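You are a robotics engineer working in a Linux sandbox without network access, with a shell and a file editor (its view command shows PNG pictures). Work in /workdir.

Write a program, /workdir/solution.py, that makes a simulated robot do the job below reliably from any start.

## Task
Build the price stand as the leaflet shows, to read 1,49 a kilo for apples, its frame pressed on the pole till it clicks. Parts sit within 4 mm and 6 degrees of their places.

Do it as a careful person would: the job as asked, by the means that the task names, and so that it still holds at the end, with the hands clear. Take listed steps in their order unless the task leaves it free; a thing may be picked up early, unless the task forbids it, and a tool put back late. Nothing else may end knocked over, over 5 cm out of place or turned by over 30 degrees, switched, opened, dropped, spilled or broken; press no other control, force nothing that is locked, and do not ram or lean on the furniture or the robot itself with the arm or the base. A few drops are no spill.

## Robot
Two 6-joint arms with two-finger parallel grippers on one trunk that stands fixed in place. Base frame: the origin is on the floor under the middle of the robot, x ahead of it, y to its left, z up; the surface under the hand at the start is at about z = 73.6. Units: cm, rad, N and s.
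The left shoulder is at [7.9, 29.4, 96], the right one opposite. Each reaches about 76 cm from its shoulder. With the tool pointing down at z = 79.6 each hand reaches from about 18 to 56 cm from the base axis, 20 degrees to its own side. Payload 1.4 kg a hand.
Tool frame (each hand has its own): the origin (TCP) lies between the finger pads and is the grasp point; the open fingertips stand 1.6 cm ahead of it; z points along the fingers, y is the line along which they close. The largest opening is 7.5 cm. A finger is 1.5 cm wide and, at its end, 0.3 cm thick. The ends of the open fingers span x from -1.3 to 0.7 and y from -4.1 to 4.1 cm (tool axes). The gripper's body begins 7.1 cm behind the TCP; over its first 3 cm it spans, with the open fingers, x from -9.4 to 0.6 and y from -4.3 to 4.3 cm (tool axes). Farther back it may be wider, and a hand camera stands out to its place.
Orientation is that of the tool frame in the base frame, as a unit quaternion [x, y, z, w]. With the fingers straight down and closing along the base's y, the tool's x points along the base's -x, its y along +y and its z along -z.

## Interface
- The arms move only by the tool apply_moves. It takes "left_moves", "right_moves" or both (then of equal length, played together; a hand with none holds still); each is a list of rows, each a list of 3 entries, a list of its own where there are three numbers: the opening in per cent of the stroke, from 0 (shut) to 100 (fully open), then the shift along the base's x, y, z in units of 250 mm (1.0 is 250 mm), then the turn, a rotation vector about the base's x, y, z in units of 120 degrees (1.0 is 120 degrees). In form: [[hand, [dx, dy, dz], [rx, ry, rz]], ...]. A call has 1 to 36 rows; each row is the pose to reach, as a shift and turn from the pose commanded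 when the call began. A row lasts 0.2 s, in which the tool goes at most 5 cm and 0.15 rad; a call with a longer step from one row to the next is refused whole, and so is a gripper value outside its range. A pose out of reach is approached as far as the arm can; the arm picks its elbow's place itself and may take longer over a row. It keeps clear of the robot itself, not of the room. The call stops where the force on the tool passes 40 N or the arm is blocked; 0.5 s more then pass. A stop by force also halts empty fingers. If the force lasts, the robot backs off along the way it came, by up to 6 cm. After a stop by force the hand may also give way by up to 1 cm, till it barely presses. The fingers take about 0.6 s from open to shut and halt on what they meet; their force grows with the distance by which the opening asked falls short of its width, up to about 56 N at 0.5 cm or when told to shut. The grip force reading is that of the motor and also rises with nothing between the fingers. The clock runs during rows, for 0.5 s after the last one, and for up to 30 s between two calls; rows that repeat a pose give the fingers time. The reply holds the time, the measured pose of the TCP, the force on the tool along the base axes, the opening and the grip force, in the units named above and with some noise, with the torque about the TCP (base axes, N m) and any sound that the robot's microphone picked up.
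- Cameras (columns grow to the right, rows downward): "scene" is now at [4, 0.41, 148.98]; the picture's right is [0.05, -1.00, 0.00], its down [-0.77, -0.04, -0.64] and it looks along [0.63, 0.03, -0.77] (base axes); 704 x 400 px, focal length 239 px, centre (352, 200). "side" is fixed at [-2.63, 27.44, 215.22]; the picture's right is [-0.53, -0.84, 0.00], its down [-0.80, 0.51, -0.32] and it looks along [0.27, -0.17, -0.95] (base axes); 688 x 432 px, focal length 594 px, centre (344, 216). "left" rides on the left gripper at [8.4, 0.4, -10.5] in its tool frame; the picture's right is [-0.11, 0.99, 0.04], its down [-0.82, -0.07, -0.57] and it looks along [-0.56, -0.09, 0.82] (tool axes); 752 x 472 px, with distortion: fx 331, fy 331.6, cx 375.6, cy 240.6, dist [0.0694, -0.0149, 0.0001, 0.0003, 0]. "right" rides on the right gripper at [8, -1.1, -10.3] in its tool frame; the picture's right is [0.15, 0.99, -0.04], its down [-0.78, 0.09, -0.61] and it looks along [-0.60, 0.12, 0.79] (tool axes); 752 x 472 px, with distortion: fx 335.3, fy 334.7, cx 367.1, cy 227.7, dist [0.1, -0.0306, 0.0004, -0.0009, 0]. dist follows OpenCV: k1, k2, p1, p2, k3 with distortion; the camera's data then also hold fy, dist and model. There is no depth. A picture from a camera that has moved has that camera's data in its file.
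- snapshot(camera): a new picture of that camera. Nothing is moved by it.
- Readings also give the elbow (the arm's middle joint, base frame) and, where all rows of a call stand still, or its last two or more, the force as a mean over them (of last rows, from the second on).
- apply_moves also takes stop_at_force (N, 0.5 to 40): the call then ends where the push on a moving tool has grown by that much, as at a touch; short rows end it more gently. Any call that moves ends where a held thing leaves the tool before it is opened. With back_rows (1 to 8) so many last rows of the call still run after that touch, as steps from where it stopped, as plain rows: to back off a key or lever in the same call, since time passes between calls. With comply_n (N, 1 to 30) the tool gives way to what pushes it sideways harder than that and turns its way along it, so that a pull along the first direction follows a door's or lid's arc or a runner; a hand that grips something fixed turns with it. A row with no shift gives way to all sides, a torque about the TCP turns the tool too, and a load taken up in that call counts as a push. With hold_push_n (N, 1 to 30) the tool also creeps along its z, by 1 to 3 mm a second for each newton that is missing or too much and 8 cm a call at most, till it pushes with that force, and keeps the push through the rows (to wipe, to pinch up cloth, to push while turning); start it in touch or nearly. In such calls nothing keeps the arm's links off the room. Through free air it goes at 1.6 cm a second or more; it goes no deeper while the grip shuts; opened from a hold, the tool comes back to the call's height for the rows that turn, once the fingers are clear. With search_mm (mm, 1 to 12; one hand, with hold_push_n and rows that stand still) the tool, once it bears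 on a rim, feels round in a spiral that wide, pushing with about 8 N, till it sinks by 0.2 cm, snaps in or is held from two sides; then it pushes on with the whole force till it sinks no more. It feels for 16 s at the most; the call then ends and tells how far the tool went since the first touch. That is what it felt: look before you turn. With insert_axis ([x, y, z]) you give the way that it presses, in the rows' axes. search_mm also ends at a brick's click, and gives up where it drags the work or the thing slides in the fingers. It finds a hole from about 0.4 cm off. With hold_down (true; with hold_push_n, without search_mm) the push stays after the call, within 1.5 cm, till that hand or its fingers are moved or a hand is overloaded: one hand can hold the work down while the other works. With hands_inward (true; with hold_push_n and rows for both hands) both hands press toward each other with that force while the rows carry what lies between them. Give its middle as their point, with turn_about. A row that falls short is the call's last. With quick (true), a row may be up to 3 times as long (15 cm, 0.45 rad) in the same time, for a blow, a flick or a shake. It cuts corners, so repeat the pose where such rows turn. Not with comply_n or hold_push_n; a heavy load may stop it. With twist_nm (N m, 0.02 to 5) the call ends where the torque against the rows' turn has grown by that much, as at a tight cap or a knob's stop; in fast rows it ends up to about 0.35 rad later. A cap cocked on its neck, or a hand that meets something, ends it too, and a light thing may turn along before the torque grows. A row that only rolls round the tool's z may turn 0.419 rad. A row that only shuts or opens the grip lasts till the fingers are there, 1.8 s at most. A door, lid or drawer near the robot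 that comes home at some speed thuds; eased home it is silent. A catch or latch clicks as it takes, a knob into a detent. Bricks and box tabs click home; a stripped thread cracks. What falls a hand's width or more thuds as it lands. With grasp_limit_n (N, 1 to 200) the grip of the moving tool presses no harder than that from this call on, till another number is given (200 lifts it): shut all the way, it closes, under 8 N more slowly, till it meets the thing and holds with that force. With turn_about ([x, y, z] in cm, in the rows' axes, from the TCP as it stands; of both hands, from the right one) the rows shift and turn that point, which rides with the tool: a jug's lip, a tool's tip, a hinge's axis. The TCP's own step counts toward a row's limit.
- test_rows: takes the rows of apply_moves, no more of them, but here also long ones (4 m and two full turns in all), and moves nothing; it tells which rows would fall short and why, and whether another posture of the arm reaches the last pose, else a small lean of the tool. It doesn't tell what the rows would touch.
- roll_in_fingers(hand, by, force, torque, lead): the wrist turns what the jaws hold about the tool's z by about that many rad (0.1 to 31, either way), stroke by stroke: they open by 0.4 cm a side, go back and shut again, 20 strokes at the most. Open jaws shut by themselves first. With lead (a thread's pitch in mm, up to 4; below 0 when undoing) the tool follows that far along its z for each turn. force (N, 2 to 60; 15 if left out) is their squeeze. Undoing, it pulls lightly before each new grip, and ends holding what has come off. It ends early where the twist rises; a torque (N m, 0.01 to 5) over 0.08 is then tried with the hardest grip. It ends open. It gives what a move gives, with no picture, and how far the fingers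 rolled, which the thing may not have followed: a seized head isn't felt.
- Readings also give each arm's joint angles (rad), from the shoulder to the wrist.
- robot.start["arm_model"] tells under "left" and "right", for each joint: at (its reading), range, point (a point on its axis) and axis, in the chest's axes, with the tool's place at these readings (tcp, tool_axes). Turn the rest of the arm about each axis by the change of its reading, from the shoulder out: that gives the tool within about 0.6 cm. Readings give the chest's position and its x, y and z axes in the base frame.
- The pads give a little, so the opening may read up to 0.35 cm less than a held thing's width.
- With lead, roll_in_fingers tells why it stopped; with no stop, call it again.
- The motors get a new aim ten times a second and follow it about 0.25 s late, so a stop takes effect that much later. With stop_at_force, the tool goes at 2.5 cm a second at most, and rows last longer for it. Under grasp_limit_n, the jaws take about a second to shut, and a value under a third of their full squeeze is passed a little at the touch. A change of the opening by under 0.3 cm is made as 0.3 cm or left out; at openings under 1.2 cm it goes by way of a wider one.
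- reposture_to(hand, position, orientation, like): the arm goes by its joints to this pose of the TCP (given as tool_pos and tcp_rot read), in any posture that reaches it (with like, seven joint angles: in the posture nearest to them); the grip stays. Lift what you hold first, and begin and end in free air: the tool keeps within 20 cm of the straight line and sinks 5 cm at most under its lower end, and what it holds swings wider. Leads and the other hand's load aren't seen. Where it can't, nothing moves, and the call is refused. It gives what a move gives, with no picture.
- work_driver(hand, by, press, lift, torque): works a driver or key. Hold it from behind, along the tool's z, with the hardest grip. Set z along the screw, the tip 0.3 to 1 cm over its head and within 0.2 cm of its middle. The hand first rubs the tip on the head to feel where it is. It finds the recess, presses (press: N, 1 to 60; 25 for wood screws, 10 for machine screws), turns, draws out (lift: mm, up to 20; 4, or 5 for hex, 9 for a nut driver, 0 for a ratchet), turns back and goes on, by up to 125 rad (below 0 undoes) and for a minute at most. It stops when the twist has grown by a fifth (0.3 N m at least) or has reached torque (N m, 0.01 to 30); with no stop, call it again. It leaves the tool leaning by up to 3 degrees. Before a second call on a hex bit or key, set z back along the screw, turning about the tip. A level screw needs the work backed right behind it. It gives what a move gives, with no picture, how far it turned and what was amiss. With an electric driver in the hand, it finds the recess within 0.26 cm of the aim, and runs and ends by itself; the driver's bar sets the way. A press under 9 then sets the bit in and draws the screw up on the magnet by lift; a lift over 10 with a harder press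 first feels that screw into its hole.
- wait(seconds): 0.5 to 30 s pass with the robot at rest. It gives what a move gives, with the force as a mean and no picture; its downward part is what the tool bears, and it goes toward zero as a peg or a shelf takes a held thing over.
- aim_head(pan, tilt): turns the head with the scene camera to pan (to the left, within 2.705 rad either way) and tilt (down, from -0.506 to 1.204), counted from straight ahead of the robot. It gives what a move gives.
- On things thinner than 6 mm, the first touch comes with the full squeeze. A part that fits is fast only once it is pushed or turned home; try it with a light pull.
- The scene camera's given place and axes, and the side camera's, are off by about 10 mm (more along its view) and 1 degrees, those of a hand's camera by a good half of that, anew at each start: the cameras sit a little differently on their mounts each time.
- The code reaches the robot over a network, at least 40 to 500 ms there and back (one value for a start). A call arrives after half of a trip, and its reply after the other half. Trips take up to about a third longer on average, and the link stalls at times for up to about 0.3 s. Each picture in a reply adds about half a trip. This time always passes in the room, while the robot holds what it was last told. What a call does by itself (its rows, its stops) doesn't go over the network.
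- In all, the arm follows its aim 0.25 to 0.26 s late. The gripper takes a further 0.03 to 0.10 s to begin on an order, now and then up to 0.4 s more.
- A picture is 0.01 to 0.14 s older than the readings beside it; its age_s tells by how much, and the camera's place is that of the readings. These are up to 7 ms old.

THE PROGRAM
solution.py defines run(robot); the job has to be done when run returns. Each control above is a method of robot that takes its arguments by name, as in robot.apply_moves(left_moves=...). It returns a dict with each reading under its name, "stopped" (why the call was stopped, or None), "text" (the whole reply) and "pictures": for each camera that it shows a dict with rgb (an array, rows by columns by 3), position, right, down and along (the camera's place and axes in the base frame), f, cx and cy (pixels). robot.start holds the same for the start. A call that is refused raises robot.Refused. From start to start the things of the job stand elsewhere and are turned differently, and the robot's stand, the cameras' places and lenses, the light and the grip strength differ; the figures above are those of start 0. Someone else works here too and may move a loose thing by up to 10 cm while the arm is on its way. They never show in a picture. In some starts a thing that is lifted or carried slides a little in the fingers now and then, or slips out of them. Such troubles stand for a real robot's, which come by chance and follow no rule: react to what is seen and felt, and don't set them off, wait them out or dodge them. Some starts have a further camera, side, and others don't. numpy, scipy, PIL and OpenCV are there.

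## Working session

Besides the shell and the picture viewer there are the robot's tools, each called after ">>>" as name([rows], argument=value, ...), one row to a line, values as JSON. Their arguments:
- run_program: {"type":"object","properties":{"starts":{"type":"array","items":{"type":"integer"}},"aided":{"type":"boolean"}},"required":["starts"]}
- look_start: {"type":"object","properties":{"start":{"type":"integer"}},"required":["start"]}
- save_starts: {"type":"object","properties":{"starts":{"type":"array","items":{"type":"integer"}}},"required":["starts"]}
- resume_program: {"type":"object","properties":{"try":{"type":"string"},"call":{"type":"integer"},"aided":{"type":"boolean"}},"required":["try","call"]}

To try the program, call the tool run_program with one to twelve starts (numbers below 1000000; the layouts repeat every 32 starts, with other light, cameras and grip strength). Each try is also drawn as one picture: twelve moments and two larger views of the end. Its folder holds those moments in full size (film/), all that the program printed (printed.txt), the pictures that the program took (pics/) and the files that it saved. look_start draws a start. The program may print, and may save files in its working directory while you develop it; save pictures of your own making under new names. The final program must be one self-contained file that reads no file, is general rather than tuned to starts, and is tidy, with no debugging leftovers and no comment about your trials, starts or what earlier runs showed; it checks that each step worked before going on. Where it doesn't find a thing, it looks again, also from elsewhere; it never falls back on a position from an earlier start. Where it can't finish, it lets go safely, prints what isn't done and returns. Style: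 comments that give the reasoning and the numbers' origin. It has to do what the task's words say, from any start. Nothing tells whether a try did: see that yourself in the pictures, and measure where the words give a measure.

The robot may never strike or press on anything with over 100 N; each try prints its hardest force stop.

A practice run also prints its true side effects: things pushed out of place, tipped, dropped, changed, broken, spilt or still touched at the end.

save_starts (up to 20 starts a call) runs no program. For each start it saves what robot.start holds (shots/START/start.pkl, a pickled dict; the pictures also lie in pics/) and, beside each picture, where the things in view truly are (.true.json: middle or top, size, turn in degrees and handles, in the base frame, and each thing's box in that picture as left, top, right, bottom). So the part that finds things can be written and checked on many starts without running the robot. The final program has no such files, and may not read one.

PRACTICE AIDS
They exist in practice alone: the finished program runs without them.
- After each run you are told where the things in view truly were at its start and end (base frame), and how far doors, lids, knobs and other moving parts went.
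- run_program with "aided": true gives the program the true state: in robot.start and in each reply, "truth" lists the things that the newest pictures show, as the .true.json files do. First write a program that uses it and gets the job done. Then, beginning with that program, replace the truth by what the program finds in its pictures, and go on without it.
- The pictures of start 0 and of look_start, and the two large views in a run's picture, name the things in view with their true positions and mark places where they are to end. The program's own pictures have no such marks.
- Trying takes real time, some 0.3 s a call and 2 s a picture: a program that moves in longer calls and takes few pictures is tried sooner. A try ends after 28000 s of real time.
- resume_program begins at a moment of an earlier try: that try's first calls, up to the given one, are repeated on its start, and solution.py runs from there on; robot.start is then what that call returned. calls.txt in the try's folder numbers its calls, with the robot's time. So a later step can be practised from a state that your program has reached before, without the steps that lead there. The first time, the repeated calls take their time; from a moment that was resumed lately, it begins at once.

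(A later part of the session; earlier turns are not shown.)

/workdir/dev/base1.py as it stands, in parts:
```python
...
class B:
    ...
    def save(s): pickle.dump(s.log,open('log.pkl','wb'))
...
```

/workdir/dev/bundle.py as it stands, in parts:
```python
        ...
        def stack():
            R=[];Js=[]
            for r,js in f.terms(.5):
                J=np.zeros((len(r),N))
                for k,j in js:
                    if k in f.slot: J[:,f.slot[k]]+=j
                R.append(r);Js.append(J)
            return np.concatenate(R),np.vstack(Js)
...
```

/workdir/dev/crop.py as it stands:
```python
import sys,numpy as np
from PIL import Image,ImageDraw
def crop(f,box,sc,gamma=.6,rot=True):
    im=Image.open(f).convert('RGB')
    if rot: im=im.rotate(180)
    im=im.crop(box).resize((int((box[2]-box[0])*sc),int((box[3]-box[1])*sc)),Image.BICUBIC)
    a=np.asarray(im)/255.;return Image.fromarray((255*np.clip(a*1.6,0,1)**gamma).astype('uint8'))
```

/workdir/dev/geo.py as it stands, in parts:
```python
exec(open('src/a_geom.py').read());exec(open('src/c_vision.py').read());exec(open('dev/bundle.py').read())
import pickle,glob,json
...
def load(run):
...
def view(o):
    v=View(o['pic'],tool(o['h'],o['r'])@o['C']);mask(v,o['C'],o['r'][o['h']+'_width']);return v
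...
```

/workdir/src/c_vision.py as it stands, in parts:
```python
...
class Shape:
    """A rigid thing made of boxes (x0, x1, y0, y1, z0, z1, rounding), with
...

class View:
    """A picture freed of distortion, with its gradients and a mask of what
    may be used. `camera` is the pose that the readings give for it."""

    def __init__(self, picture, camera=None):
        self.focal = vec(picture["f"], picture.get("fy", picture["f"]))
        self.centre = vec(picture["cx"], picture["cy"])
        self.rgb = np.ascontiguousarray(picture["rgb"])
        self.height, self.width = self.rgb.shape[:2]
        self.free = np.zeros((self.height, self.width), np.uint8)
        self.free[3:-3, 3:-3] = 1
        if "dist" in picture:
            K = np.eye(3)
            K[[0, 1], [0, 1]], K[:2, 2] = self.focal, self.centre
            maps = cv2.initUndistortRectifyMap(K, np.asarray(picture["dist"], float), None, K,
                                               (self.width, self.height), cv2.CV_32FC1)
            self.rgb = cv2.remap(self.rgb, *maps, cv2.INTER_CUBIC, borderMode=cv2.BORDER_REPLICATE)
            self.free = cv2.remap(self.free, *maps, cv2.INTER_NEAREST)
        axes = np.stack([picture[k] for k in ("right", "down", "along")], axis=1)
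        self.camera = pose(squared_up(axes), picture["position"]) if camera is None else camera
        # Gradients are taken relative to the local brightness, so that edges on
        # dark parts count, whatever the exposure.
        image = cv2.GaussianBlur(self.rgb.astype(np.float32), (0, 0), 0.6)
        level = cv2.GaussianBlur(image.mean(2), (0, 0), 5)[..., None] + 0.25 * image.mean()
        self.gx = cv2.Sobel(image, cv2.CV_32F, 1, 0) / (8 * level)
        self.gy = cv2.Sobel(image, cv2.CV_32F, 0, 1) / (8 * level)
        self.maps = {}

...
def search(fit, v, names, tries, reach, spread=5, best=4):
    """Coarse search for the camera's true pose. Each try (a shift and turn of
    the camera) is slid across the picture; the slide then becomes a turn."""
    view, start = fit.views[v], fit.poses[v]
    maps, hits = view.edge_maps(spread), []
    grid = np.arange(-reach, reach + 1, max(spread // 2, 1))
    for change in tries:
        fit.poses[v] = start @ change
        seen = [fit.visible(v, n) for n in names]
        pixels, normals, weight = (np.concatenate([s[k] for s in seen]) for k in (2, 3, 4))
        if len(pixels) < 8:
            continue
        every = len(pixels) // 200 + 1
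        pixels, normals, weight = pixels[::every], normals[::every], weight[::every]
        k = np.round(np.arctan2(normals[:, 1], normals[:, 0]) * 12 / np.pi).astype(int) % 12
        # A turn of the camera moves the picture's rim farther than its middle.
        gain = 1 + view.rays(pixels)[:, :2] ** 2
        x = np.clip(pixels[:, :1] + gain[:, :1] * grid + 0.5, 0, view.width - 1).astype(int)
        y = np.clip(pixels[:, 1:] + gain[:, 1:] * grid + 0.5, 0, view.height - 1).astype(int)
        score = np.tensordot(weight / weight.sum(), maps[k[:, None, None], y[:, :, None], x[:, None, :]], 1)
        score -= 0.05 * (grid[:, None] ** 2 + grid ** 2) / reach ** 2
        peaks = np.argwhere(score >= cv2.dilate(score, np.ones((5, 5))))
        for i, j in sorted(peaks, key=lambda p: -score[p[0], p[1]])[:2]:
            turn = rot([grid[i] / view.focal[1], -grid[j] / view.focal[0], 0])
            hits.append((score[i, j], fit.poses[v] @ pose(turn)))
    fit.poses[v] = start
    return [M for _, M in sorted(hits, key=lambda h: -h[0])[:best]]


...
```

View /workdir/pics/m.png

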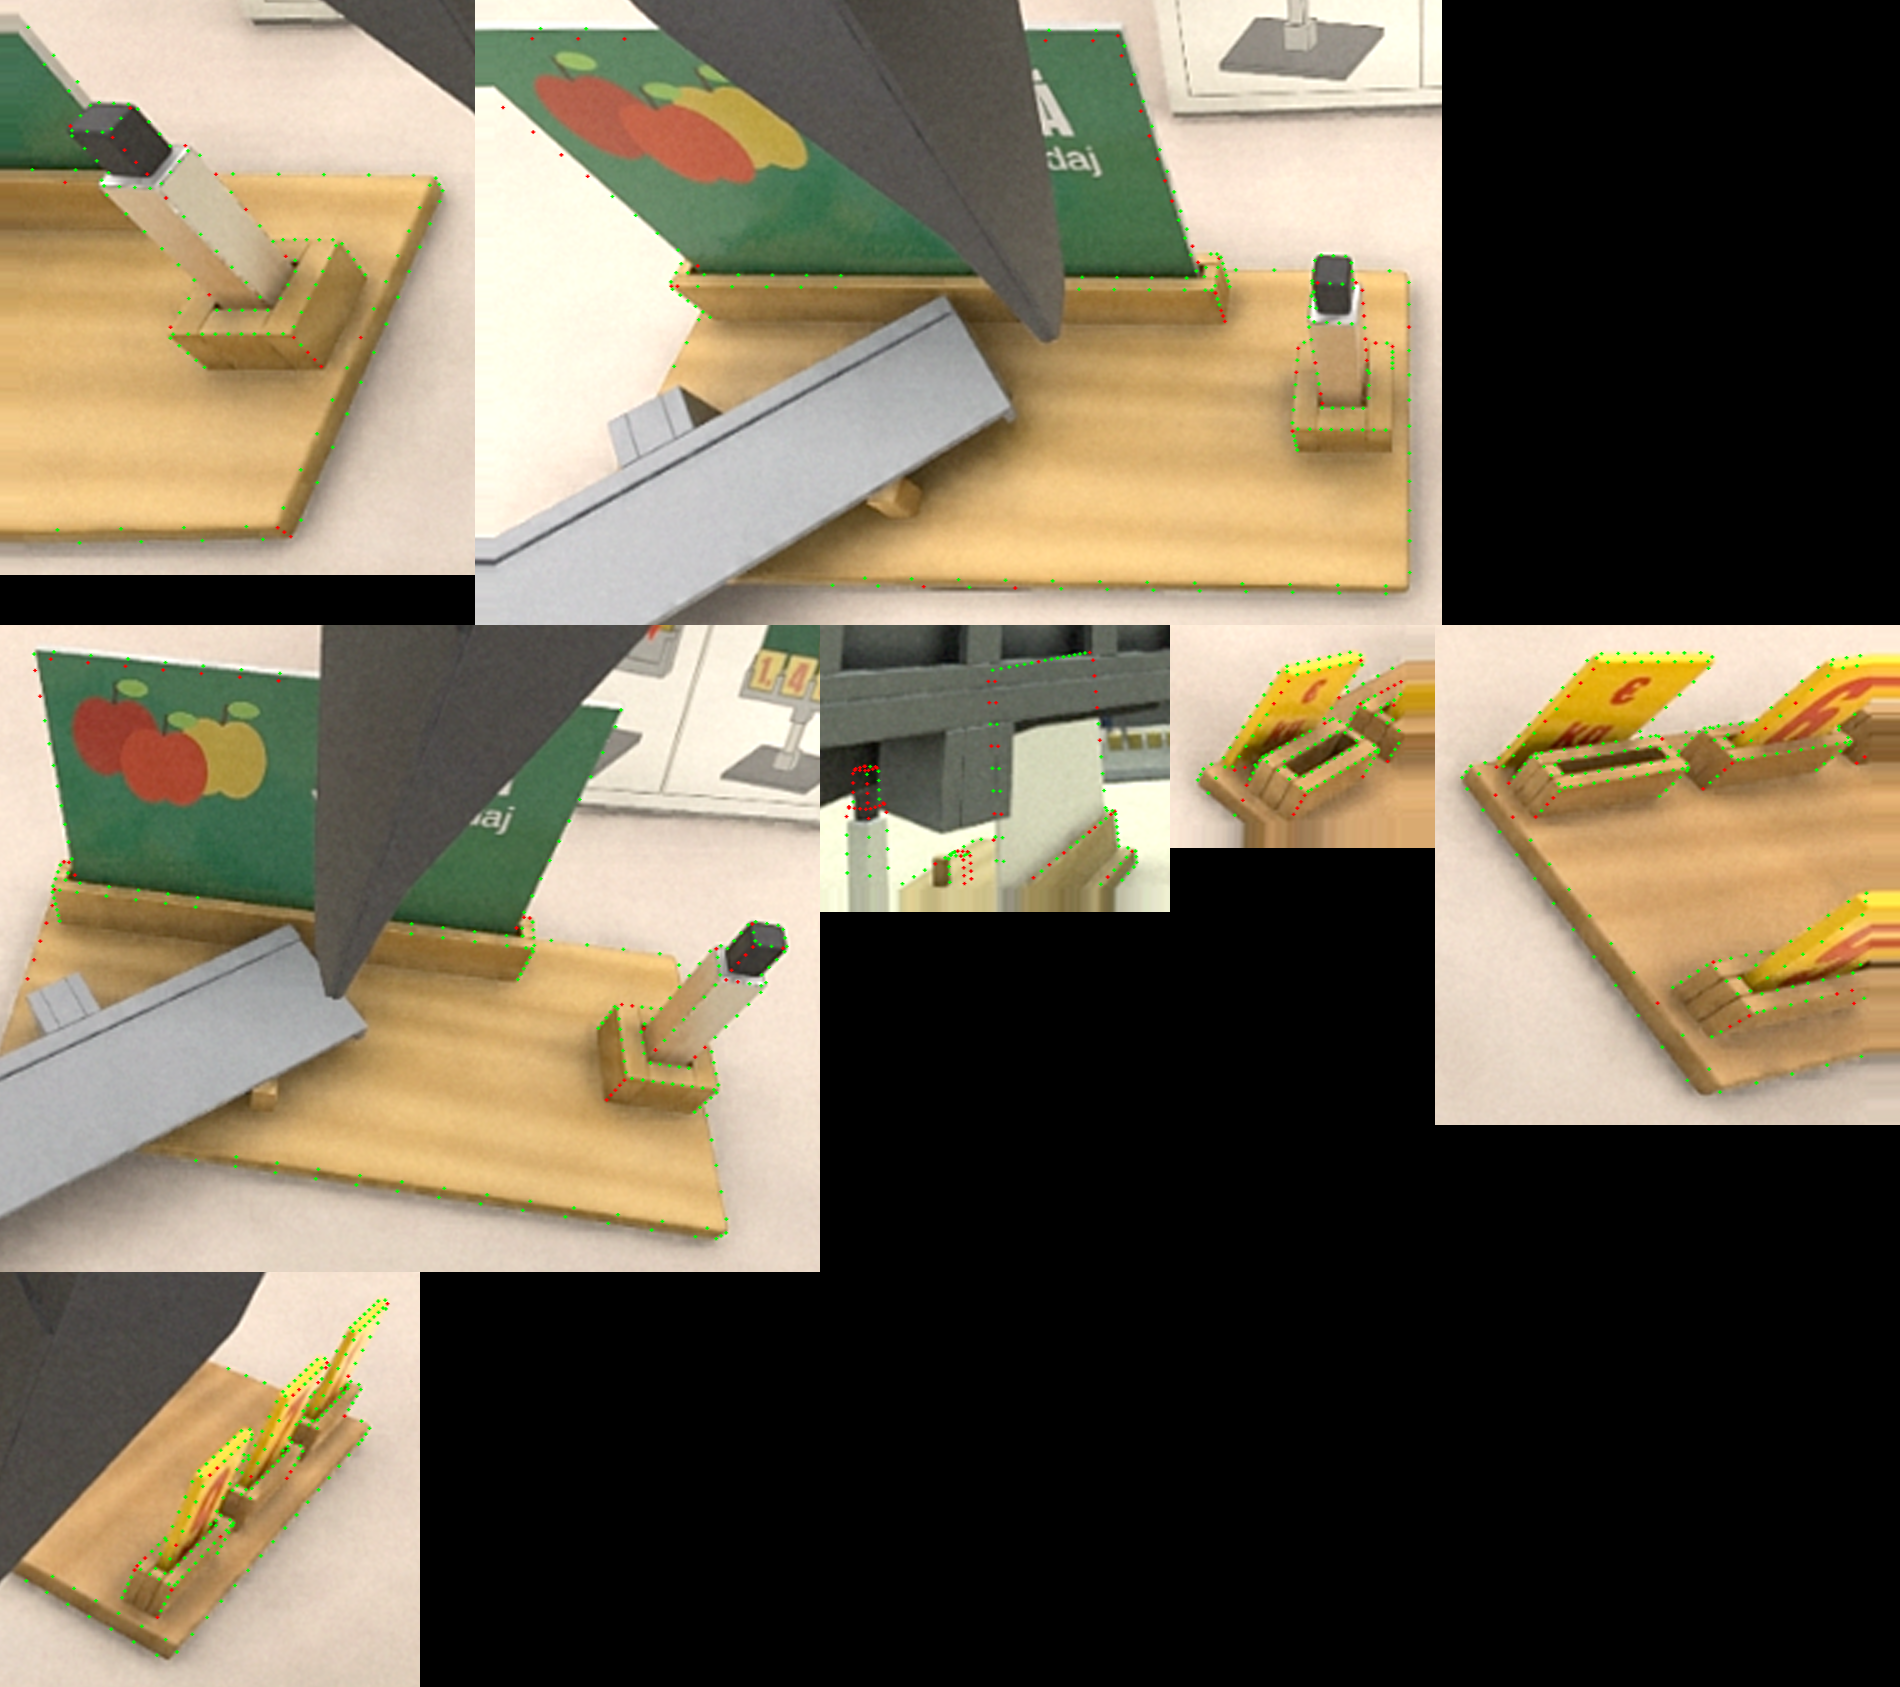

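```bash
cd /workdir; cp -r src dev/src_old; cat > src/a_geom.py <<'E'
import itertools

import cv2
import numpy as np
from scipy.spatial import ConvexHull
from scipy.spatial.transform import Rotation

# ------------------------------------------------------------------ geometry
# Lengths are in cm, angles in rad, and a pose is a 4 x 4 matrix. Most helpers
# take whole stacks of them, since the planners try many at once.

rad = np.radians
norm = np.linalg.norm
UP = np.array([0.0, 0.0, 1.0])


def vec(*x):
    return np.array(x, float)


def unit(v):
    return np.asarray(v, float) / np.maximum(norm(v, axis=-1, keepdims=True), 1e-12)


def wrap(a, period=2 * np.pi):
    return (a + period / 2) % period - period / 2


def pose(R=np.eye(3), p=(0, 0, 0)):
    M = np.zeros(np.broadcast_shapes(np.shape(R)[:-2], np.shape(p)[:-1]) + (4, 4))
    M[..., :3, :3], M[..., :3, 3], M[..., 3, 3] = R, p, 1
    return M


def shift(x, y, z):
    return pose(p=np.stack(np.broadcast_arrays(x, y, z), axis=-1))


def spin(axis, angle):
    c, s, i, j = np.cos(angle), np.sin(angle), (axis + 1) % 3, (axis + 2) % 3
    M = np.tile(np.eye(4), np.shape(angle) + (1, 1))
    M[..., i, i], M[..., j, j], M[..., j, i], M[..., i, j] = c, c, s, -s
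    return M


def rx(angle):
    return spin(0, angle)


def ry(angle):
    return spin(1, angle)


def rz(angle):
    return spin(2, angle)


def turn(v, about=(0, 0, 0)):
    """The turn by a rotation vector about a point."""
    R = cv2.Rodrigues(np.asarray(v, float))[0]
    return pose(R, about - R @ about)


def inv(M):
    R = np.swapaxes(M[..., :3, :3], -1, -2)
    return pose(R, -(R @ M[..., :3, 3:])[..., 0])


def apply(M, points):
    """Points carried by a pose; a stack of poses gives a stack of point lists."""
    moved = np.asarray(points, float) @ np.swapaxes(M[..., :3, :3], -1, -2)
    return moved + (M[..., None, :3, 3] if M.ndim > 2 else M[:3, 3])


def twist(M):
    """Shift and rotation vector of a pose as six numbers."""
    return np.concatenate([M[..., :3, 3], Rotation.from_matrix(M[..., :3, :3]).as_rotvec()], axis=-1)


def untwist(x):
    return pose(turn(x[3:])[:3, :3], x[:3])


def apart(A, B):
    """Distance and angle between two poses."""
    x = twist(inv(A) @ B)
    return norm(x[..., :3], axis=-1), norm(x[..., 3:], axis=-1)


def straight(A, B, step=1.0):
    """Poses on the straight way from A to B, about `step` apart, without A."""
    distance, angle = apart(A, B)
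    n = int(max(distance, 25 * angle) / step) + 1
    return np.array([A @ untwist(twist(inv(A) @ B) * k / n) for k in range(1, n + 1)])


def yaw_of(M):
    return np.arctan2(M[..., 1, 0], M[..., 0, 0])


def grid(*axes):
    """Every combination of the values, as one array for each axis."""
    return [a.ravel().astype(float) for a in np.meshgrid(*axes, indexing="ij")]


def adjoint(M):
    """Carries a small shift and turn from M's axes into those of its parent."""
    A = np.zeros((6, 6))
    A[:3, :3] = A[3:, 3:] = M[:3, :3]
    A[:3, 3:] = np.cross(M[:3, 3], M[:3, :3].T).T
    return A


E
cat > src/b_arm.py <<'E'
# ------------------------------------------------------------------ the arms
# Link lengths and joint ranges are those of robot.start["arm_model"], counted
# from the upright arm: base turn, shoulder, elbow, wrist pitch, yaw and roll.

SHOULDER = {"left": vec(6, 30, 96), "right": vec(6, -30, 96)}
UPPER, FORE, CRANK = 26.4, np.hypot(6, 24.5), np.arctan2(6, 24.5)
WRIST, TCP = 7.4, vec(4.4, 0, 16.63)
LOWEST = vec(-2.0, -1.536, CRANK + 0.1, -1.536, -1.536, -2.059)
HIGHEST = vec(2.0, 2.059, 3.054, 1.536, 1.536, 2.059)
STROKE = 7.5
DOWN = ry(np.pi)
# Each joint is a spring with dry friction: it rests about LAG short of its aim,
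# and cannot step less than STICK. SPRING is its stiffness in N cm per rad.
LAG = vec(0.008, 0.029, 0.015, 0.025, 0.021, 0.015)
STICK = 0.004
SPRING = vec(8000, 8000, 8000, 1000, 1000, 1000)


class Trouble(Exception):
    """A step did not work; the text tells why."""


def links(side, q):
    """Poses of upper arm, forearm, wrist link and tool."""
    a, b, c, d, e, f = np.moveaxis(q, -1, 0)
    upper = shift(*SHOULDER[side]) @ rz(a) @ shift(2, 0, 0) @ ry(b)
    fore = upper @ shift(0, 0, UPPER) @ ry(c)
    wrist = fore @ shift(-6, 0, 24.5) @ ry(d)
    return upper, fore, wrist, wrist @ shift(0, 0, WRIST) @ rx(e) @ rz(f) @ shift(*TCP)


def forward(side, q):
    return links(side, q)[3]


def inverse(side, M):
    """Joint angles for a tool pose, and their slack: how far they stay from the
    joints' ends and from the stretched arm, in cm of the tool's way."""
    x, y, z = np.moveaxis(M[..., :3, 3] - M[..., :3, :3] @ TCP - SHOULDER[side], -1, 0)
    a = np.arctan2(y, x)
    N = rz(-a) @ M
    pitch = np.arctan2(N[..., 0, 2], N[..., 2, 2]) % (2 * np.pi)
    out, up = np.hypot(x, y) - 2 - WRIST * np.sin(pitch), z - WRIST * np.cos(pitch)
    bend = np.arccos(np.clip((out ** 2 + up ** 2 - UPPER ** 2 - FORE ** 2) / (2 * UPPER * FORE), -1, 1))
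    b = np.arctan2(out, up) - np.arctan2(FORE * np.sin(bend), UPPER + FORE * np.cos(bend))
    q = np.stack([a, b, bend + CRANK, pitch - b - bend - CRANK, -np.arcsin(np.clip(N[..., 1, 2], -1, 1)),
                  np.arctan2(N[..., 1, 0], N[..., 1, 1])], axis=-1)
    room = 20 * (np.minimum(q - LOWEST, HIGHEST - q) - LAG)
    room[..., 2] = np.minimum(UPPER + FORE - 0.15 - np.hypot(out, up), 20 * (HIGHEST[2] - q[..., 2]))
    return q, room.min(-1)


def finger_corners(width):
    """One finger as two convex pieces, measured in the hand camera's pictures:
    x, thickness behind the pad and z in the tool's axes."""
    waist = [[0.76, 0, -1.4], [0.76, 0.62, -1.4], [-2.9, 0, -1.4], [-2.9, 0.4, -1.4]]
    tip = [[x, y, 1.57] for x in (-0.55, 0.55) for y in (0, 0.28)] + [[-1.8, 0, 0.15], [-1.8, 0.3, 0.15]]
    root = [[0.92, 2.1, -5.1], [0.8, 2.4, -7], [0.8, 0, -7], [-6.6, 0, -7], [-6.6, 1.5, -7]]
    return [np.array(piece + waist) + [0, width / 2, 0] for piece in (tip, root)]


# Balls (x, y, z, radius) that cover the links, sized from the head camera's
# pictures with up to 1 cm to spare. A finger's y counts from its pad.
LINK_BALLS = [[[0, 0, 13, 5], [0, 0, 20, 5.5]],
              [[-2, 0, 0, 7.5], [-6, 0, 7, 5.5], [-6, 0, 13, 5], [-6, 0, 19, 5]],
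              [[0, 0, 0, 5.5], [0, 0, WRIST, 5], [-4, 0, WRIST, 4.5]]]
BODY_BALLS = [[-4.4, 0, -13, 4.5]] + [[x, y, -9.6, 3.2] for x in (-1.8, -7) for y in (-2, 2)]
FINGER_BALLS = [[0.3, 0.1, 1.35, 0.27], [-0.35, 0.1, 1.35, 0.27], [0.3, 0.15, 0.5, 0.35], [-1.1, 0.1, 0.5, 0.35],
                [0.3, 0.25, -0.6, 0.4], [-0.9, 0.2, -0.6, 0.4], [-2, 0.2, -0.6, 0.4],
                [0.3, 0.45, -2, 0.55], [-1.2, 0.4, -2, 0.55], [-2.7, 0.4, -2, 0.55],
                [0, 0.8, -3.6, 0.85], [-1.7, 0.7, -3.6, 0.85], [-3.5, 0.6, -3.6, 0.85],
                [-0.4, 1.3, -5.7, 1.3], [-2.8, 1.2, -5.7, 1.3], [-5, 1.1, -5.7, 1.3],
                [-0.8, 1.2, -8, 1.7], [-4.2, 1.2, -8, 1.7], [-7.5, 1.2, -8, 1.7]]


def placed(M, balls):
    balls = np.asarray(balls, float)
    centres = apply(M, balls[:, :3])
    return np.concatenate([centres, np.broadcast_to(balls[:, 3:], centres.shape[:-1] + (1,))], axis=-1)


class Arm:
    """One arm: what it was told, where it reads to be and where it truly is."""

    def __init__(self, robot, side):
        self.robot, self.side = robot, side
        self.read(robot.start)
        self.aim, self.opening = self.q.copy(), STROKE
        self.lag = np.array([-LAG, LAG])    # for moving down and up; learned as it goes
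        self.mount = inv(forward(side, self.q)) @ camera_pose(robot.start["pictures"][side])
        self.error = np.eye(4)              # the true tool in the axes of the read one
        self.checked = None                 # the read pose at which the error was last seen
        self.held, self.in_hand = None, None

    def read(self, reply):
        R = Rotation.from_quat(reply[self.side + "_tcp_rot"]).as_matrix()
        self.q = inverse(self.side, pose(R, reply[self.side + "_tool_pos"]))[0]
        self.width = reply[self.side + "_width"]

    @property
    def tool(self):
        return forward(self.side, self.q) @ self.error

    @property
    def camera(self):
        return self.tool @ self.mount

    def joints(self, tool):
        return inverse(self.side, tool @ inv(self.error))

    def balls(self, q, width, load=()):
        """The arm's balls in the base frame, with those of a load in the tool's axes."""
        *arm, tool = links(self.side, q)
        finger = np.array(FINGER_BALLS) + [0, width / 2, 0, 0]
        lens = apply(self.mount, [0, 0, -0.8])
        hand = [*BODY_BALLS, [*lens, 2.6], [*(lens + [0, 0, -10]) / 2, 1.5], *finger, *finger * [1, -1, 1, 1], *load]
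        return np.concatenate([placed(M, b) for M, b in zip(arm + [tool @ self.error], LINK_BALLS + [hand])], axis=-2)

    def jacobian(self, q, point):
        """Shift of a point given in the tool's axes, and the turn, for each joint."""
        at = self.error @ shift(*point)
        here = forward(self.side, q) @ at
        x = twist(inv(here) @ forward(self.side, q + 1e-4 * np.eye(6)) @ at) / 1e-4
        return np.r_[here[:3, :3] @ x[:, :3].T, here[:3, :3] @ x[:, 3:].T]

    def send(self, aims, **options):
        """Plays joint aims as rows, split where they would be too long, and
        returns all that the robot said."""
        rows, text = [self.aim], ""
        for aim in np.clip(aims, LOWEST + 0.003, HIGHEST - 0.003):
            distance, angle = apart(forward(self.side, rows[-1]), forward(self.side, aim))
            rows += list(np.linspace(rows[-1], aim, int(max(distance / 4.2, angle / 0.13)) + 2)[1:])
        for first in range(1, len(rows), 36):
            start, goals = forward(self.side, self.aim), forward(self.side, np.array(rows[first:first + 36]))
            shifts, turns = (goals - start)[:, :3, 3] / 25, twist(goals @ inv(start))[:, 3:] / rad(120)
            moves = [[100 * self.opening / STROKE, s.tolist(), t.tolist()] for s, t in zip(shifts, turns)]
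            reply = self.robot.apply_moves(**{self.side + "_moves": moves}, **options)
            self.read(reply)
            self.aim, text = rows[first:first + 36][-1], text + reply["text"]
            if reply["stopped"] or any("out of reach" in key for key in reply):
                self.aim = self.q.copy()
                raise Trouble(f"the {self.side} arm was stopped ({reply['stopped'] or 'out of reach'})")
        return text

    def follow(self, path, push=None, point=(0, 0, 0)):
        """Takes the joints along a path. Each aim leads by its joint's lag, and a
        joint with next to nothing to do is left stuck. With `push` the aims also
        lead by what that force at the tool's point bends the springs."""
        aims, at, aim = [], self.q.copy(), self.aim.copy()
        way = np.zeros(6, int)
        for q in path:
            moves = np.abs(q - at) > 0.75 * STICK
            rising = (q > at).astype(int)
            lag = self.lag[rising, range(6)]
            if not aims:    # take up the slack first, so that all joints start together
                aims.append(np.where(moves, at + 0.8 * lag, aim))
            aim, at = np.where(moves, q + lag, aim), np.where(moves, q, at)
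            way = np.where(moves, 2 * rising - 1, way)
            aims.append(aim if push is None else aim + push @ self.jacobian(q, point)[:3] / SPRING)
        before = self.q
        text = self.send(aims + aims[-1:])
        if push is None:
            for j in np.flatnonzero((way != 0) & (np.abs(self.q - before) > STICK)):
                k = int(way[j] > 0)
                self.lag[k, j] += 0.6 * np.clip(self.aim[j] - self.q[j] - self.lag[k, j], -0.02, 0.02)
        return text

    def travel(self, corners):
        """Goes straight in joint space from corner to corner, easing in and out."""
        path = []
        for a, b in zip([self.q] + corners, corners):
            poses = forward(self.side, np.linspace(a, b, 9))
            distance, angle = apart(poses[:-1], poses[1:])
            n = int(np.maximum(distance / 2.5, angle / 0.09).sum()) + 2
            path += [a + (b - a) * (1 - np.cos(np.pi * k / n)) / 2 for k in range(1, n + 1)]
        self.follow(path)

    def line(self, tool, step=1.0, **contact):
        """Moves the true tool along a straight line."""
        path, slack = self.joints(straight(self.tool, tool, step))
        if slack[-1] < -0.8:
            raise Trouble(f"the {self.side} hand can't reach that far")
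        return self.follow(path, **contact)

    def settle(self, tool, point=(0, 0, 0), tolerance=0.1):
        """Brings a point of the tool within the tolerance. Stuck joints stay put
        exactly, so each try moves only the set of joints that promises the least
        miss, counting 2 mrad of scatter for every joint that moves."""
        weight = vec(1, 1, 0.7, 6, 6, 8)
        for _ in range(5):
            miss = weight * np.r_[apply(tool, point) - apply(self.tool, point), twist(tool @ inv(self.tool))[3:]]
            if norm(miss) < tolerance:
                return
            J, options = weight[:, None] * self.jacobian(self.q, point), [(miss @ miss, np.zeros(6))]
            for chosen in map(np.array, itertools.product((False, True), repeat=6)):
                step = np.zeros(6)
                step[chosen] = np.linalg.lstsq(J[:, chosen], miss, rcond=None)[0]
                inside = (self.q + step > LOWEST + LAG) & (self.q + step < HIGHEST - LAG)
                if np.all((np.abs(step) > STICK)[chosen]) and np.all(inside[chosen]):
                    options.append((np.sum((J @ step - miss) ** 2) + np.sum((0.002 * J[:, chosen]) ** 2), step))
            step = min(options, key=lambda option: option[0])[1]
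            if not step.any():
                return
            self.follow([self.q + step])

    def grip(self, opening):
        self.opening = float(np.clip(opening, 0, STROKE))
        self.send([self.aim] * 2)


def camera_pose(picture):
    U, _, V = np.linalg.svd(np.stack([picture[k] for k in ("right", "down", "along")], axis=1))
    return pose(U @ V, picture["position"])


E
python3 - <<'E'
s=open('/workdir/src/c_vision.py').read()
s=s.replace('''        axes = np.stack([picture[k] for k in ("right", "down", "along")], axis=1)
        self.camera = pose(squared_up(axes), picture["position"]) if camera is None else camera
''','')
s=s.replace('''    """A picture freed of distortion, with its gradients and a mask of what
    may be used. `camera` is the pose that the readings give for it."""

    def __init__(self, picture, camera=None):''','''    """A picture freed of distortion, with its gradients."""

    def __init__(self, picture):''')
s=s.replace('''            turn = rot([grid[i] / view.focal[1], -grid[j] / view.focal[0], 0])
            hits.append((score[i, j], fit.poses[v] @ pose(turn)))''','''            hits.append((score[i, j], fit.poses[v] @ turn([grid[i] / view.focal[1], -grid[j] / view.focal[0], 0])))''')
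import re
s=s.replace('grid','slides')
s=s.replace('''class View:''','''class Solid:
    """The convex hull of some corners; it only hides things."""

    def __init__(self, corners):
        self.planes = ConvexHull(corners).equations

    def hides(self, eye, points, margin=0.0):
        outside, closing = self.planes @ np.r_[eye, 1] - margin, (eye - points) @ self.planes[:, :3].T
        t = outside / np.where(np.abs(closing) < 1e-9, 1e-9, closing)
        return np.where(closing > -1e-9, t, 0).max(1).clip(0) < np.where(closing > -1e-9, 1, t).min(1).clip(None, 1)


class Balls:
    """Balls (x, y, z, radius); they only hide things."""

    def __init__(self, balls):
        self.balls = np.asarray(balls, float)

    def hides(self, eye, points, margin=0.0):
        ray, to = points - eye, self.balls[:, :3] - eye
        t = np.clip(ray @ to.T / np.sum(ray ** 2, axis=1)[:, None], 0, 1)
        return np.any(norm(t[..., None] * ray[:, None] - to, axis=2) < self.balls[:, 3] + margin, axis=1)


class View:''')
open('/workdir/src/c_vision.py','w').write(s)
E
sed -i "s#open('src/a_geom.py')#open('dev/src_old/a_geom.py')#; s#open('src/c_vision.py')#open('dev/src_old/c_vision.py')#" dev/geo.py
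python3 - <<'E'
import json,glob
for s in (0,5,11,19,23):
    T={}
    for f in glob.glob(f'/workdir/shots/{s}/pics/*.true.json'):
        for t in json.load(open(f))['things']: T[t['name']]=t
    print(s,T['leaflet'],list(T))
E
python3 - <<'E'
import sys;sys.path.insert(0,'/workdir/dev')
from crop import *
import os;os.chdir('/workdir')
a=crop('shots/43/pics/000_side.png',(130,200,360,360),3.5,.9,False)
b=crop('shots/2/pics/000_side.png',(360,190,660,400),2.7,.9,False)
W=Image.new('RGB',(1650,580));W.paste(a,(0,0));W.paste(b,(820,0));W.save('pics/m.png')
E
```

```text
0 {'name': 'leaflet', 'centre': [66.5, 15.3, 86.9], 'size': [42.0, 19.3, 26.5], 'yaw': -84.0, 'tilt': 0, 'foot_top_z': [73.6, 100.1], 'box': [197, 273, 535, 485]} ['price stand foot', 'square pole', 'figure one tile', 'figure four tile', 'figure nine tile', 'kilo tile', 'apple card', 'price frame', 'parts board', 'leaflet', 'figure seven tile', 'tile rack', 'figure six tile']Traceback (most recent call last):
  File "<stdin>", line 6, in <module>
KeyError: 'leaflet'
```

View /workdir/pics/m.png

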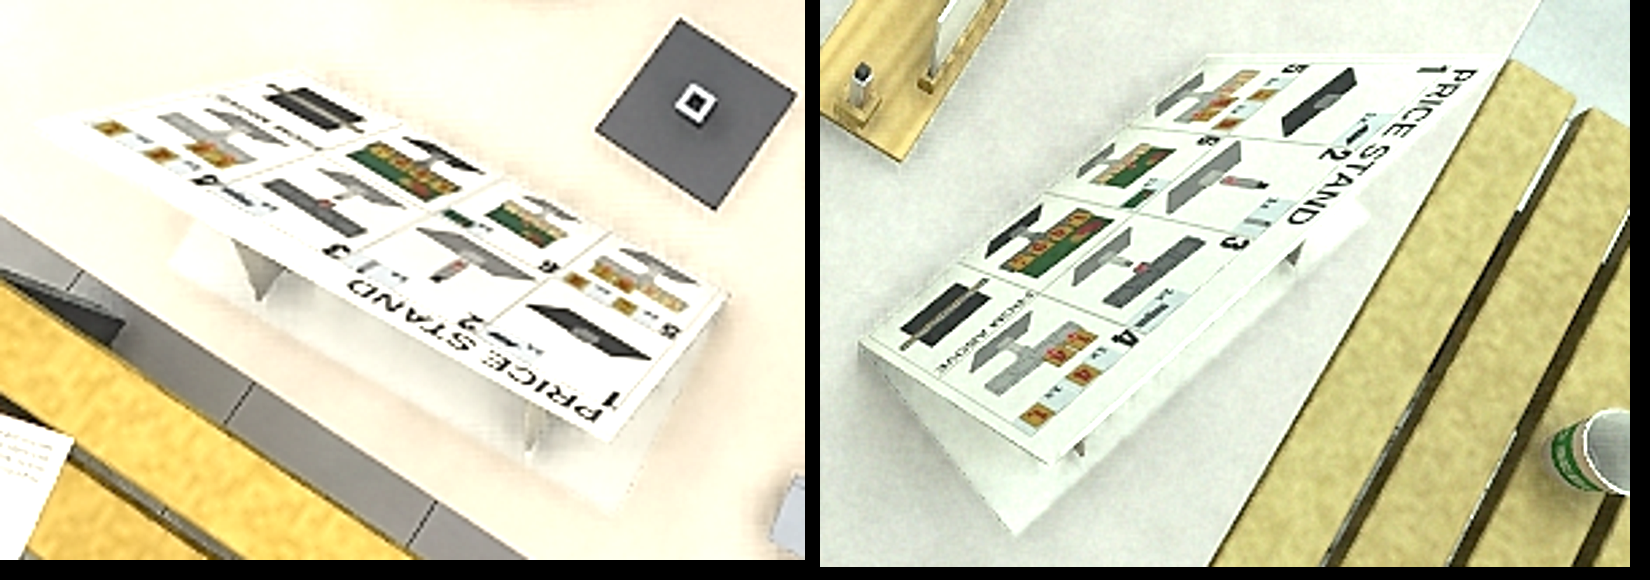

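```bash
cd /workdir; cat > src/d_world.py <<'E'
# ---------------------------------------------------------------- the things
# Boxes (x0, x1, y0, y1, z0, z1, rounding), measured by fitting them to close
# pictures. All parts share one scale, which is found at each start. A part's
# origin is the middle of its bottom; its front looks along -y.

def block(x, y, z0, z1, rounding=0.03, at=(0, 0)):
    return [[at[0] - x, at[0] + x, at[1] - y, at[1] + y, z0, z1, rounding]]


def ring(outer, inner, z0, z1, at=(0, 0)):
    (X, Y), (x, y) = outer, inner
    return [b for s in (-1, 1) for b in block((X - x) / 2, Y, z0, z1, at=(at[0] + s * (X + x) / 2, at[1]))
            + block(x, (Y - y) / 2, z0, z1, at=(at[0], at[1] + s * (Y + y) / 2))]


def frame_boxes():
    """Socket, floor, back wall, middle wall, front lip, then the posts."""
    boxes = [[-9.45, 9.45, *b] for b in ([-1.08, 1.1, 2, 2.75], [0.65, 0.94, 2.75, 7.4],
                                         [-0.26, 0.16, 2.75, 6.63], [-1.08, -0.77, 2.75, 3.3])]
    for x in (-4.6, 0, 4.6):
        boxes += [[x - 0.245, x + 0.245, -0.77, -0.26, 2.75, 5.82], [x - 0.55, x + 0.55, -1.08, -0.77, 3.3, 5.82]]
    for s in (-1, 1):
        boxes += [[*sorted([s * 9.45, s * inner]), *b] for inner, b in (
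            (9.05, [0.16, 0.65, 2.75, 7.4]), (9.0, [-0.77, -0.26, 2.75, 5.82]), (8.65, [-1.08, -0.77, 3.3, 5.82]))]
    return ring((1.09, 1.09), (0.535, 0.535), 0, 2) + [b + [0.04] for b in boxes]


SLOTS = [(x, y) for y in (-4, 4) for x in (-7.2, 0, 7.2)]
POLE_HOLDER, CARD_HOLDER, PEG = (11.3, 0), (-3, 4.25), (-3, -2.2)
BOXES = {
    "foot": block(6.5, 6.5, 0, 0.8, 0.37) + ring((1.297, 1.297), (0.735, 0.735), 0.8, 3.19),
    "pole": block(0.7, 0.7, 0, 7, 0.05) + block(0.5, 0.5, 7, 8.6, 0.1),
    "frame": frame_boxes(),
    "tile": block(2, 0.2, 0, 5.8),
    "card": block(9, 0.2, 0, 12.5),
    "board": block(13.5, 6, 0, 1, 0.17) + ring((9.75, 0.78), (9.25, 0.3), 1, 3.35, CARD_HOLDER)
    + ring((1.6, 1.6), (0.85, 0.85), 1, 3, POLE_HOLDER) + block(0.5, 0.5, 1, 2.6, at=PEG),
    "rack": block(10.5, 6, 0, 1, 0.18) + [b for at in SLOTS for b in ring((2.65, 0.77), (2.18, 0.32), 1, 2.8, at)],
    "leaflet": block(21, 0.2, 0, 28),
}
# Fewer and fuller boxes, for keeping clear.
HULLS = {
    **BOXES,
    "foot": BOXES["foot"][:1] + block(1.3, 1.3, 0.8, 3.2),
    "frame": block(1.09, 1.09, 0, 2) + block(9.45, 1.09, 2, 5.82) + block(9.45, 0.6, 5.82, 7.4, at=(0, 0.34)),
    "board": BOXES["board"][:1] + BOXES["board"][-1:] + block(9.75, 0.78, 1, 3.35, at=CARD_HOLDER)
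    + block(1.6, 1.6, 1, 3, at=POLE_HOLDER),
    "rack": BOXES["rack"][:1] + [b for at in SLOTS for b in block(2.65, 0.77, 1, 2.8, at=at)],
    "leaflet": block(21.5, 1.5, 0, 28.5, at=(0, 1)) + block(21.5, 8, 0, 8, at=(0, 8)),
}
# The robot's own platform and the mast of its head, as the head camera shows them.
TRUNK = [[-12, 15.5, -45, 45, 60, 89.5], [-9, 3, -5, 5, 89, 160]]


def kind_of(name):
    return name.split()[0]


class World:
    """Where the things are believed to be, and the room that they leave."""

    def __init__(self, scale, table):
        self.scale, self.table = scale, table
        self.shapes = {kind: Shape(boxes, 1 if kind == "leaflet" else scale) for kind, boxes in BOXES.items()}
        self.poses = {}
        self.rests = {}     # name: (what it rests on, its pose there, how loosely)

    def shape(self, name):
        return self.shapes[kind_of(name)]

    def at(self, x, y, z):
        """A shift given in the parts' nominal measures."""
        return shift(x * self.scale, y * self.scale, z * self.scale)

    def hull(self, name):
        return np.array(HULLS[kind_of(name)])[:, :6] * (1 if name == "leaflet" else self.scale)

    def move(self, name, M):
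        """Puts a thing elsewhere, with all that rests on it."""
        for other, (parent, _, _) in self.rests.items():
            if parent == name and other in self.poses:
                self.move(other, M @ inv(self.poses[name]) @ self.poses[other])
        self.poses[name] = M

    def family(self, name):
        """A thing and all that rests on it."""
        return [name] + [n for other, rest in self.rests.items() if rest[0] == name for n in self.family(other)]

    def balls(self, name, M=np.eye(4), radius=0.2):
        """Small balls along the edges of a thing's hull."""
        points = []
        for box in self.hull(name):
            lo, hi = box[0::2] + radius, np.maximum(box[1::2] - radius, box[0::2] + radius)
            axes = [np.linspace(a, b, int(np.ceil((b - a) / 2.5 - 0.1)) + 1) for a, b in zip(lo, hi)]
            points += list(np.transpose(grid(*axes)))
        return placed(M, np.c_[points, np.full(len(points), radius)])

    def room(self, balls, without=(), only=None, table=True):
        """The least gap between the balls and the things, for each set of balls."""
        names = [n for n in only or self.poses if n not in without]
        boxes = [(self.poses[n], box) for n in names for box in self.hull(n)]
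        gap = np.full(balls.shape[:-1], 9.0)
        if only is None:
            boxes += [(np.eye(4), np.array(box)) for box in TRUNK]
            if table:
                gap = np.minimum(gap, balls[..., 2] - balls[..., 3] - self.table)
        points, radii, gap = balls[..., :3].reshape(-1, 3), balls[..., 3].ravel(), gap.ravel()
        for M, box in boxes:
            beyond = np.abs(apply(inv(M @ shift(*(box[0::2] + box[1::2]) / 2)), points)) - (box[1::2] - box[0::2]) / 2
            outside = np.maximum(beyond, 0)
            gap = np.minimum(gap, np.sqrt(np.einsum("ij,ij->i", outside, outside)) - radii)
        return gap.reshape(balls.shape[:-1]).min(-1)


def gap_between(a, b):
    """The least gap between two sets of balls."""
    squares = (np.sum(a[..., :3] ** 2, -1)[..., :, None] + np.sum(b[..., :3] ** 2, -1)[..., None, :]
               - 2 * a[..., :3] @ np.swapaxes(b[..., :3], -1, -2))
    return (np.sqrt(np.maximum(squares, 0)) - a[..., :, None, 3] - b[..., None, :, 3]).min((-1, -2))


def find_route(start, goal, room, rng):
    """Corners of a way in joint space on which `room` stays at 2 cm, or near the
    ends at what it is there. Corners are drawn round the two ends and between
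    them, mostly with the shoulder drawn back, which lifts the hand."""
    reach = vec(40, 40, 35, 25, 20, 12)     # cm that a rad of each joint moves the hand
    ends = np.minimum(room(np.array([start, goal])) - 0.25, 2)

    def free(a, b):
        for step in (12, 1.5):
            path = np.linspace(a, b, int(norm((b - a) * reach) / step) + 3)[1:-1]
            need = np.minimum(ends[0] + 0.1 * norm((path - start) * reach, axis=1),
                              ends[1] + 0.1 * norm((path - goal) * reach, axis=1))
            if np.any(room(path) < np.minimum(need, 2)):
                return False
        return True

    if free(start, goal):
        return [goal]
    middles = start + rng.choice([0, 0.25, 0.5, 0.75, 1], (400, 1)) * (goal - start)
    spread = rng.uniform(0.2, 1.5, (400, 1)) * (rng.normal(size=(400, 6)) * [0.25, 0.2, 0.3, 0.3, 0.25, 0.3]
                                                - [0, 0.3, 0, 0, 0, 0])
    corners = np.clip(middles + spread, LOWEST + 0.1, HIGHEST - 0.1)
    corners = corners[room(corners) > 2.5]
    corners = corners[np.argsort(norm((corners - start) * reach, axis=1) + norm((corners - goal) * reach, axis=1))]
    near, far = [], []
    for corner in corners[:120]:
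        out, home = free(start, corner), free(corner, goal)
        if out and home:
            return [corner, goal]
        near, far = near + [corner] * out, far + [corner] * home
    for a, b in itertools.product(near[:15], far[:15]):
        if free(a, b):
            return [a, b, goal]
    return None


E
cat > dev/lib.py <<'E'
import glob,json,pickle,sys,time,os
for _f in sorted(glob.glob('/workdir/src/*.py')): exec(compile(open(_f).read(),_f,'exec'))
np.set_printoptions(precision=2,suppress=True,linewidth=180)
SC={int(k):v for k,v in json.load(open('/workdir/dev/scales.json')).items()}
exec(open('/workdir/dev/bundle.py').read())
def truth(s):
    T={}
    for f in sorted(glob.glob(f'/workdir/shots/{s}/pics/*.true.json')):
        for t in json.load(open(f))['things']: T[t['name']]=t
    return T
def start(s): return pickle.load(open(f'/workdir/shots/{s}/start.pkl','rb'))
class Fake:
    def __init__(s,st): s.start=st
E
python3 - <<'E'
exec(open('dev/lib.py').read())
for s in range(32):
    T=truth(s);t=T['price frame'];print(s,T.get('leaflet',{}).get('centre'),T.get('leaflet',{}).get('yaw'),end=' | ')
st=start(0);a=Arm(Fake(st),'left');print(a.q,forward('left',a.q),a.mount,inverse('left',forward('left',a.q)))
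print(a.jacobian(a.q,(0,0,0)))
E
```

```text
0 [66.5, 15.3, 86.9] -84.0 | 1 None None | 2 None None | 3 None None | 4 None None | 5 None None | 6 None None | 7 None None | 8 [70.7, 6.9, 88.0] -90.0 | 9 [68.4, -5.6, 87.3] -91.0 | 10 [78.6, 21.4, 87.8] -85.0 | 11 None None | 12 None None | 13 [77.0, -7.4, 87.6] -87.0 | 14 [64.6, 17.9, 87.0] -91.0 | 15 None None | 16 [72.7, 0.6, 87.1] -92.0 | 17 None None | 18 [65.7, 16.6, 86.9] -79.0 | 19 None None | 20 None None | 21 None None | 22 [68.0, 10.3, 87.7] -86.0 | 23 [72.5, 21.5, 87.2] -81.0 | 24 None None | 25 None None | 26 [65.9, -16.0, 88.2] -92.0 | 27 None None | 28 None None | 29 None None | 30 None None | 31 None None | [-0.32  0.29  1.61  1.23  0.   -0.31] [[-1.    0.01  0.01 34.85]
 [ 0.01  1.   -0.01 19.05]
 [-0.01 -0.01 -1.   94.93]
 [ 0.    0.    0.    1.  ]] [[ -0.11  -0.82  -0.57   8.44]
 [  0.99  -0.07  -0.09   0.36]
 [  0.04  -0.57   0.82 -10.45]
 [  0.     0.     0.     1.  ]] (array([-0.32,  0.29,  1.61,  1.23,  0.  , -0.31]), np.float64(5.682512316063965))
[[ 10.95  -1.02 -25.04 -22.87  -5.21   0.03]
 [ 28.85   0.33   8.24   7.53 -15.79   4.4 ]
 [  0.   -28.83 -21.25   3.87   1.38  -0.03]
 [ -0.     0.31   0.31   0.31  -0.95   0.01]
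 [  0.     0.95   0.95   0.95   0.31  -0.01]
 [  1.     0.     0.     0.    -0.01  -1.  ]]
```

```bash
cd /workdir; cat > dev/build.sh <<'E'
#!/bin/bash
# build.sh [harness]: solution.py = sources (+ a development harness)
cd /workdir; cat src/*.py $@ > solution.py; python3 -m py_compile solution.py && wc -l solution.py
E
chmod +x dev/build.sh; cat > dev/x_probe.py <<'E'
import pickle,os
def run(robot):
    print(os.getcwd(),os.path.exists('/workdir/dev/scales.json'))
    L,R=Arm(robot,'left'),Arm(robot,'right');rng=np.random.default_rng(0);out=[]
    L.travel([vec(.85,0,1.6,1.2,0,0)]);R.travel([vec(-.85,0,1.6,1.2,0,0)])
    robot.aim_head(pan=.1,tilt=.95);robot.snapshot(camera='scene')
    for M in (shift(33,0,98)@rz(rad(-45))@DOWN@ry(-.3),shift(33,0,100)@rx(rad(45))@rz(rad(-80))@DOWN,shift(33,0,100)@rx(rad(45))@rz(rad(100))@DOWN,shift(33,0,96)@rz(rad(135))@DOWN):
        q,sl=R.joints(M);print(q,sl)
        if sl<0: continue
        R.travel([q]);R.settle(M);print('settled',twist(inv(M)@R.tool).round(3),R.lag.round(3).tolist())
        n=0
        while n<60:
            T=shift(*(vec(33,2,98)+rng.normal(size=3)*4))@rz(rng.uniform(-3,3))@ry(rng.uniform(0,1.4))@rz(rng.uniform(-3.2,3.2))@DOWN
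            q,sl=L.joints(T)
            if sl<0: continue
            path=np.linspace(L.aim,q,37)[1:];s=forward('left',L.aim);g=forward('left',path)
            mv=[[100,a.tolist(),b.tolist()] for a,b in zip((g-s)[:,:3,3]/25,twist(g@inv(s))[:,3:]/rad(120))]
            try: r=robot.test_rows(left_moves=mv)
            except robot.Refused as e: print('ref',e);n+=1;continue
            out.append((path,R.q.copy(),r['text']));n+=1
    pickle.dump((out,L.mount,R.mount),open('probe.pkl','wb'))
    for o in out[:4]: print(o[2])
E
dev/build.sh dev/x_probe.py
```

```text
864 solution.py
```

>>> run_program(starts=[0])

```text
start 0: the program ran to its end; ended at 34 s after 131 calls; force stops 0; side effects: none; picture: runs/011_start0/film.png
truly, at the start (base frame, cm): price stand foot middle [42.3, 10.0, 75.1], turned -28.0 degrees; square pole middle [40.8, 26.0, 78.7], turned -90.0 degrees; figure one tile middle [43.0, -27.5, 77.4], turned -76.0 degrees; figure four tile middle [50.2, -25.8, 77.4], turned -76.0 degrees; figure nine tile middle [39.7, -14.1, 77.4], turned -76.0 degrees; kilo tile middle [48.1, -11.6, 77.4], turned -85.0 degrees; apple card middle [44.3, 40.0, 80.6], turned -87.0 degrees; price frame middle [35.9, 45.5, 75.6], turned -48.0 degrees; parts board middle [40.2, 36.9, 75.2], turned -87.0 degrees; leaflet middle [66.5, 15.3, 86.9], turned -84.0 degrees; figure seven tile middle [41.3, -20.8, 77.4], turned -76.0 degrees; tile rack middle [45.0, -19.9, 74.9], turned -76.0 degrees; figure six tile middle [48.6, -19.0, 77.4], turned -76.0 degrees
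truly, at the end (base frame, cm): price stand foot middle [42.3, 10.0, 75.1], turned -28.0 degrees; square pole middle [40.8, 26.0, 78.7], turned -90.0 degrees; figure one tile middle [43.0, -27.5, 77.4], turned -76.0 degrees; figure four tile middle [50.2, -25.8, 77.4], turned -76.0 degrees; figure nine tile middle [39.7, -14.1, 77.4], turned -76.0 degrees; kilo tile middle [48.1, -11.6, 77.4], turned -85.0 degrees; apple card middle [44.3, 40.0, 80.6], turned -87.0 degrees; price frame middle [35.9, 45.5, 75.6], turned -48.0 degrees; figure seven tile middle [41.3, -20.8, 77.4], turned -76.0 degrees; figure six tile middle [48.6, -19.0, 77.4], turned -76.0 degrees; tile rack middle [45.0, -19.9, 74.9], turned -76.0 degrees; parts board middle [40.2, 36.9, 75.2], turned -87.0 degrees; leaflet middle [66.5, 15.3, 86.9], turned -84.0 degrees
/workdir/runs/011_start0 True
[0.85555537 0.5437997  1.10815616 1.51131776 0.29923912 1.64422198] -0.006355224119471564
[ 0.5002563   0.08308947  2.00667206  0.60459529 -0.66932616  2.05435973] -0.20719469565199516
[ 0.68204349  0.1007128   1.75717288  0.72124777 -0.58106829 -0.89096271] 13.993063239924204
settled [-0.023 -0.034 -0.085  0.007  0.004 -0.003] [[-0.007, -0.025, -0.015, -0.022, -0.015, -0.015], [0.006, 0.023, 0.012, 0.025, 0.02, 0.014]]
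[ 9.45806970e-01  5.43211134e-01  1.21102608e+00  1.38735543e+00
 -1.20892487e-16 -1.41038752e+00] 2.4728913085860675
settled [-0.042  0.071 -0.02  -0.003 -0.003 -0.001] [[-0.007, -0.025, -0.021, -0.022, -0.013, -0.017], [0.006, 0.025, 0.012, 0.02, 0.014, 0.014]]
left hand would fall short: row 29, 30, 31, 32, 33, 34, 35, 36 (row 29: the arm would meet the other arm; short by 0.5 cm and 0.017 rad; another posture of the arm reaches the last pose)
every row is in reach
left hand would fall short: row 29, 30, 31, 32, 33, 34, 35, 36 (row 29: the arm would meet the other arm; short by 1.3 cm and 0.052 rad; no clear posture reaches the last pose from here; it does with the tool turned by [0.087, -0.175, 0.175] rad about the base axes)
every row is in reach
```

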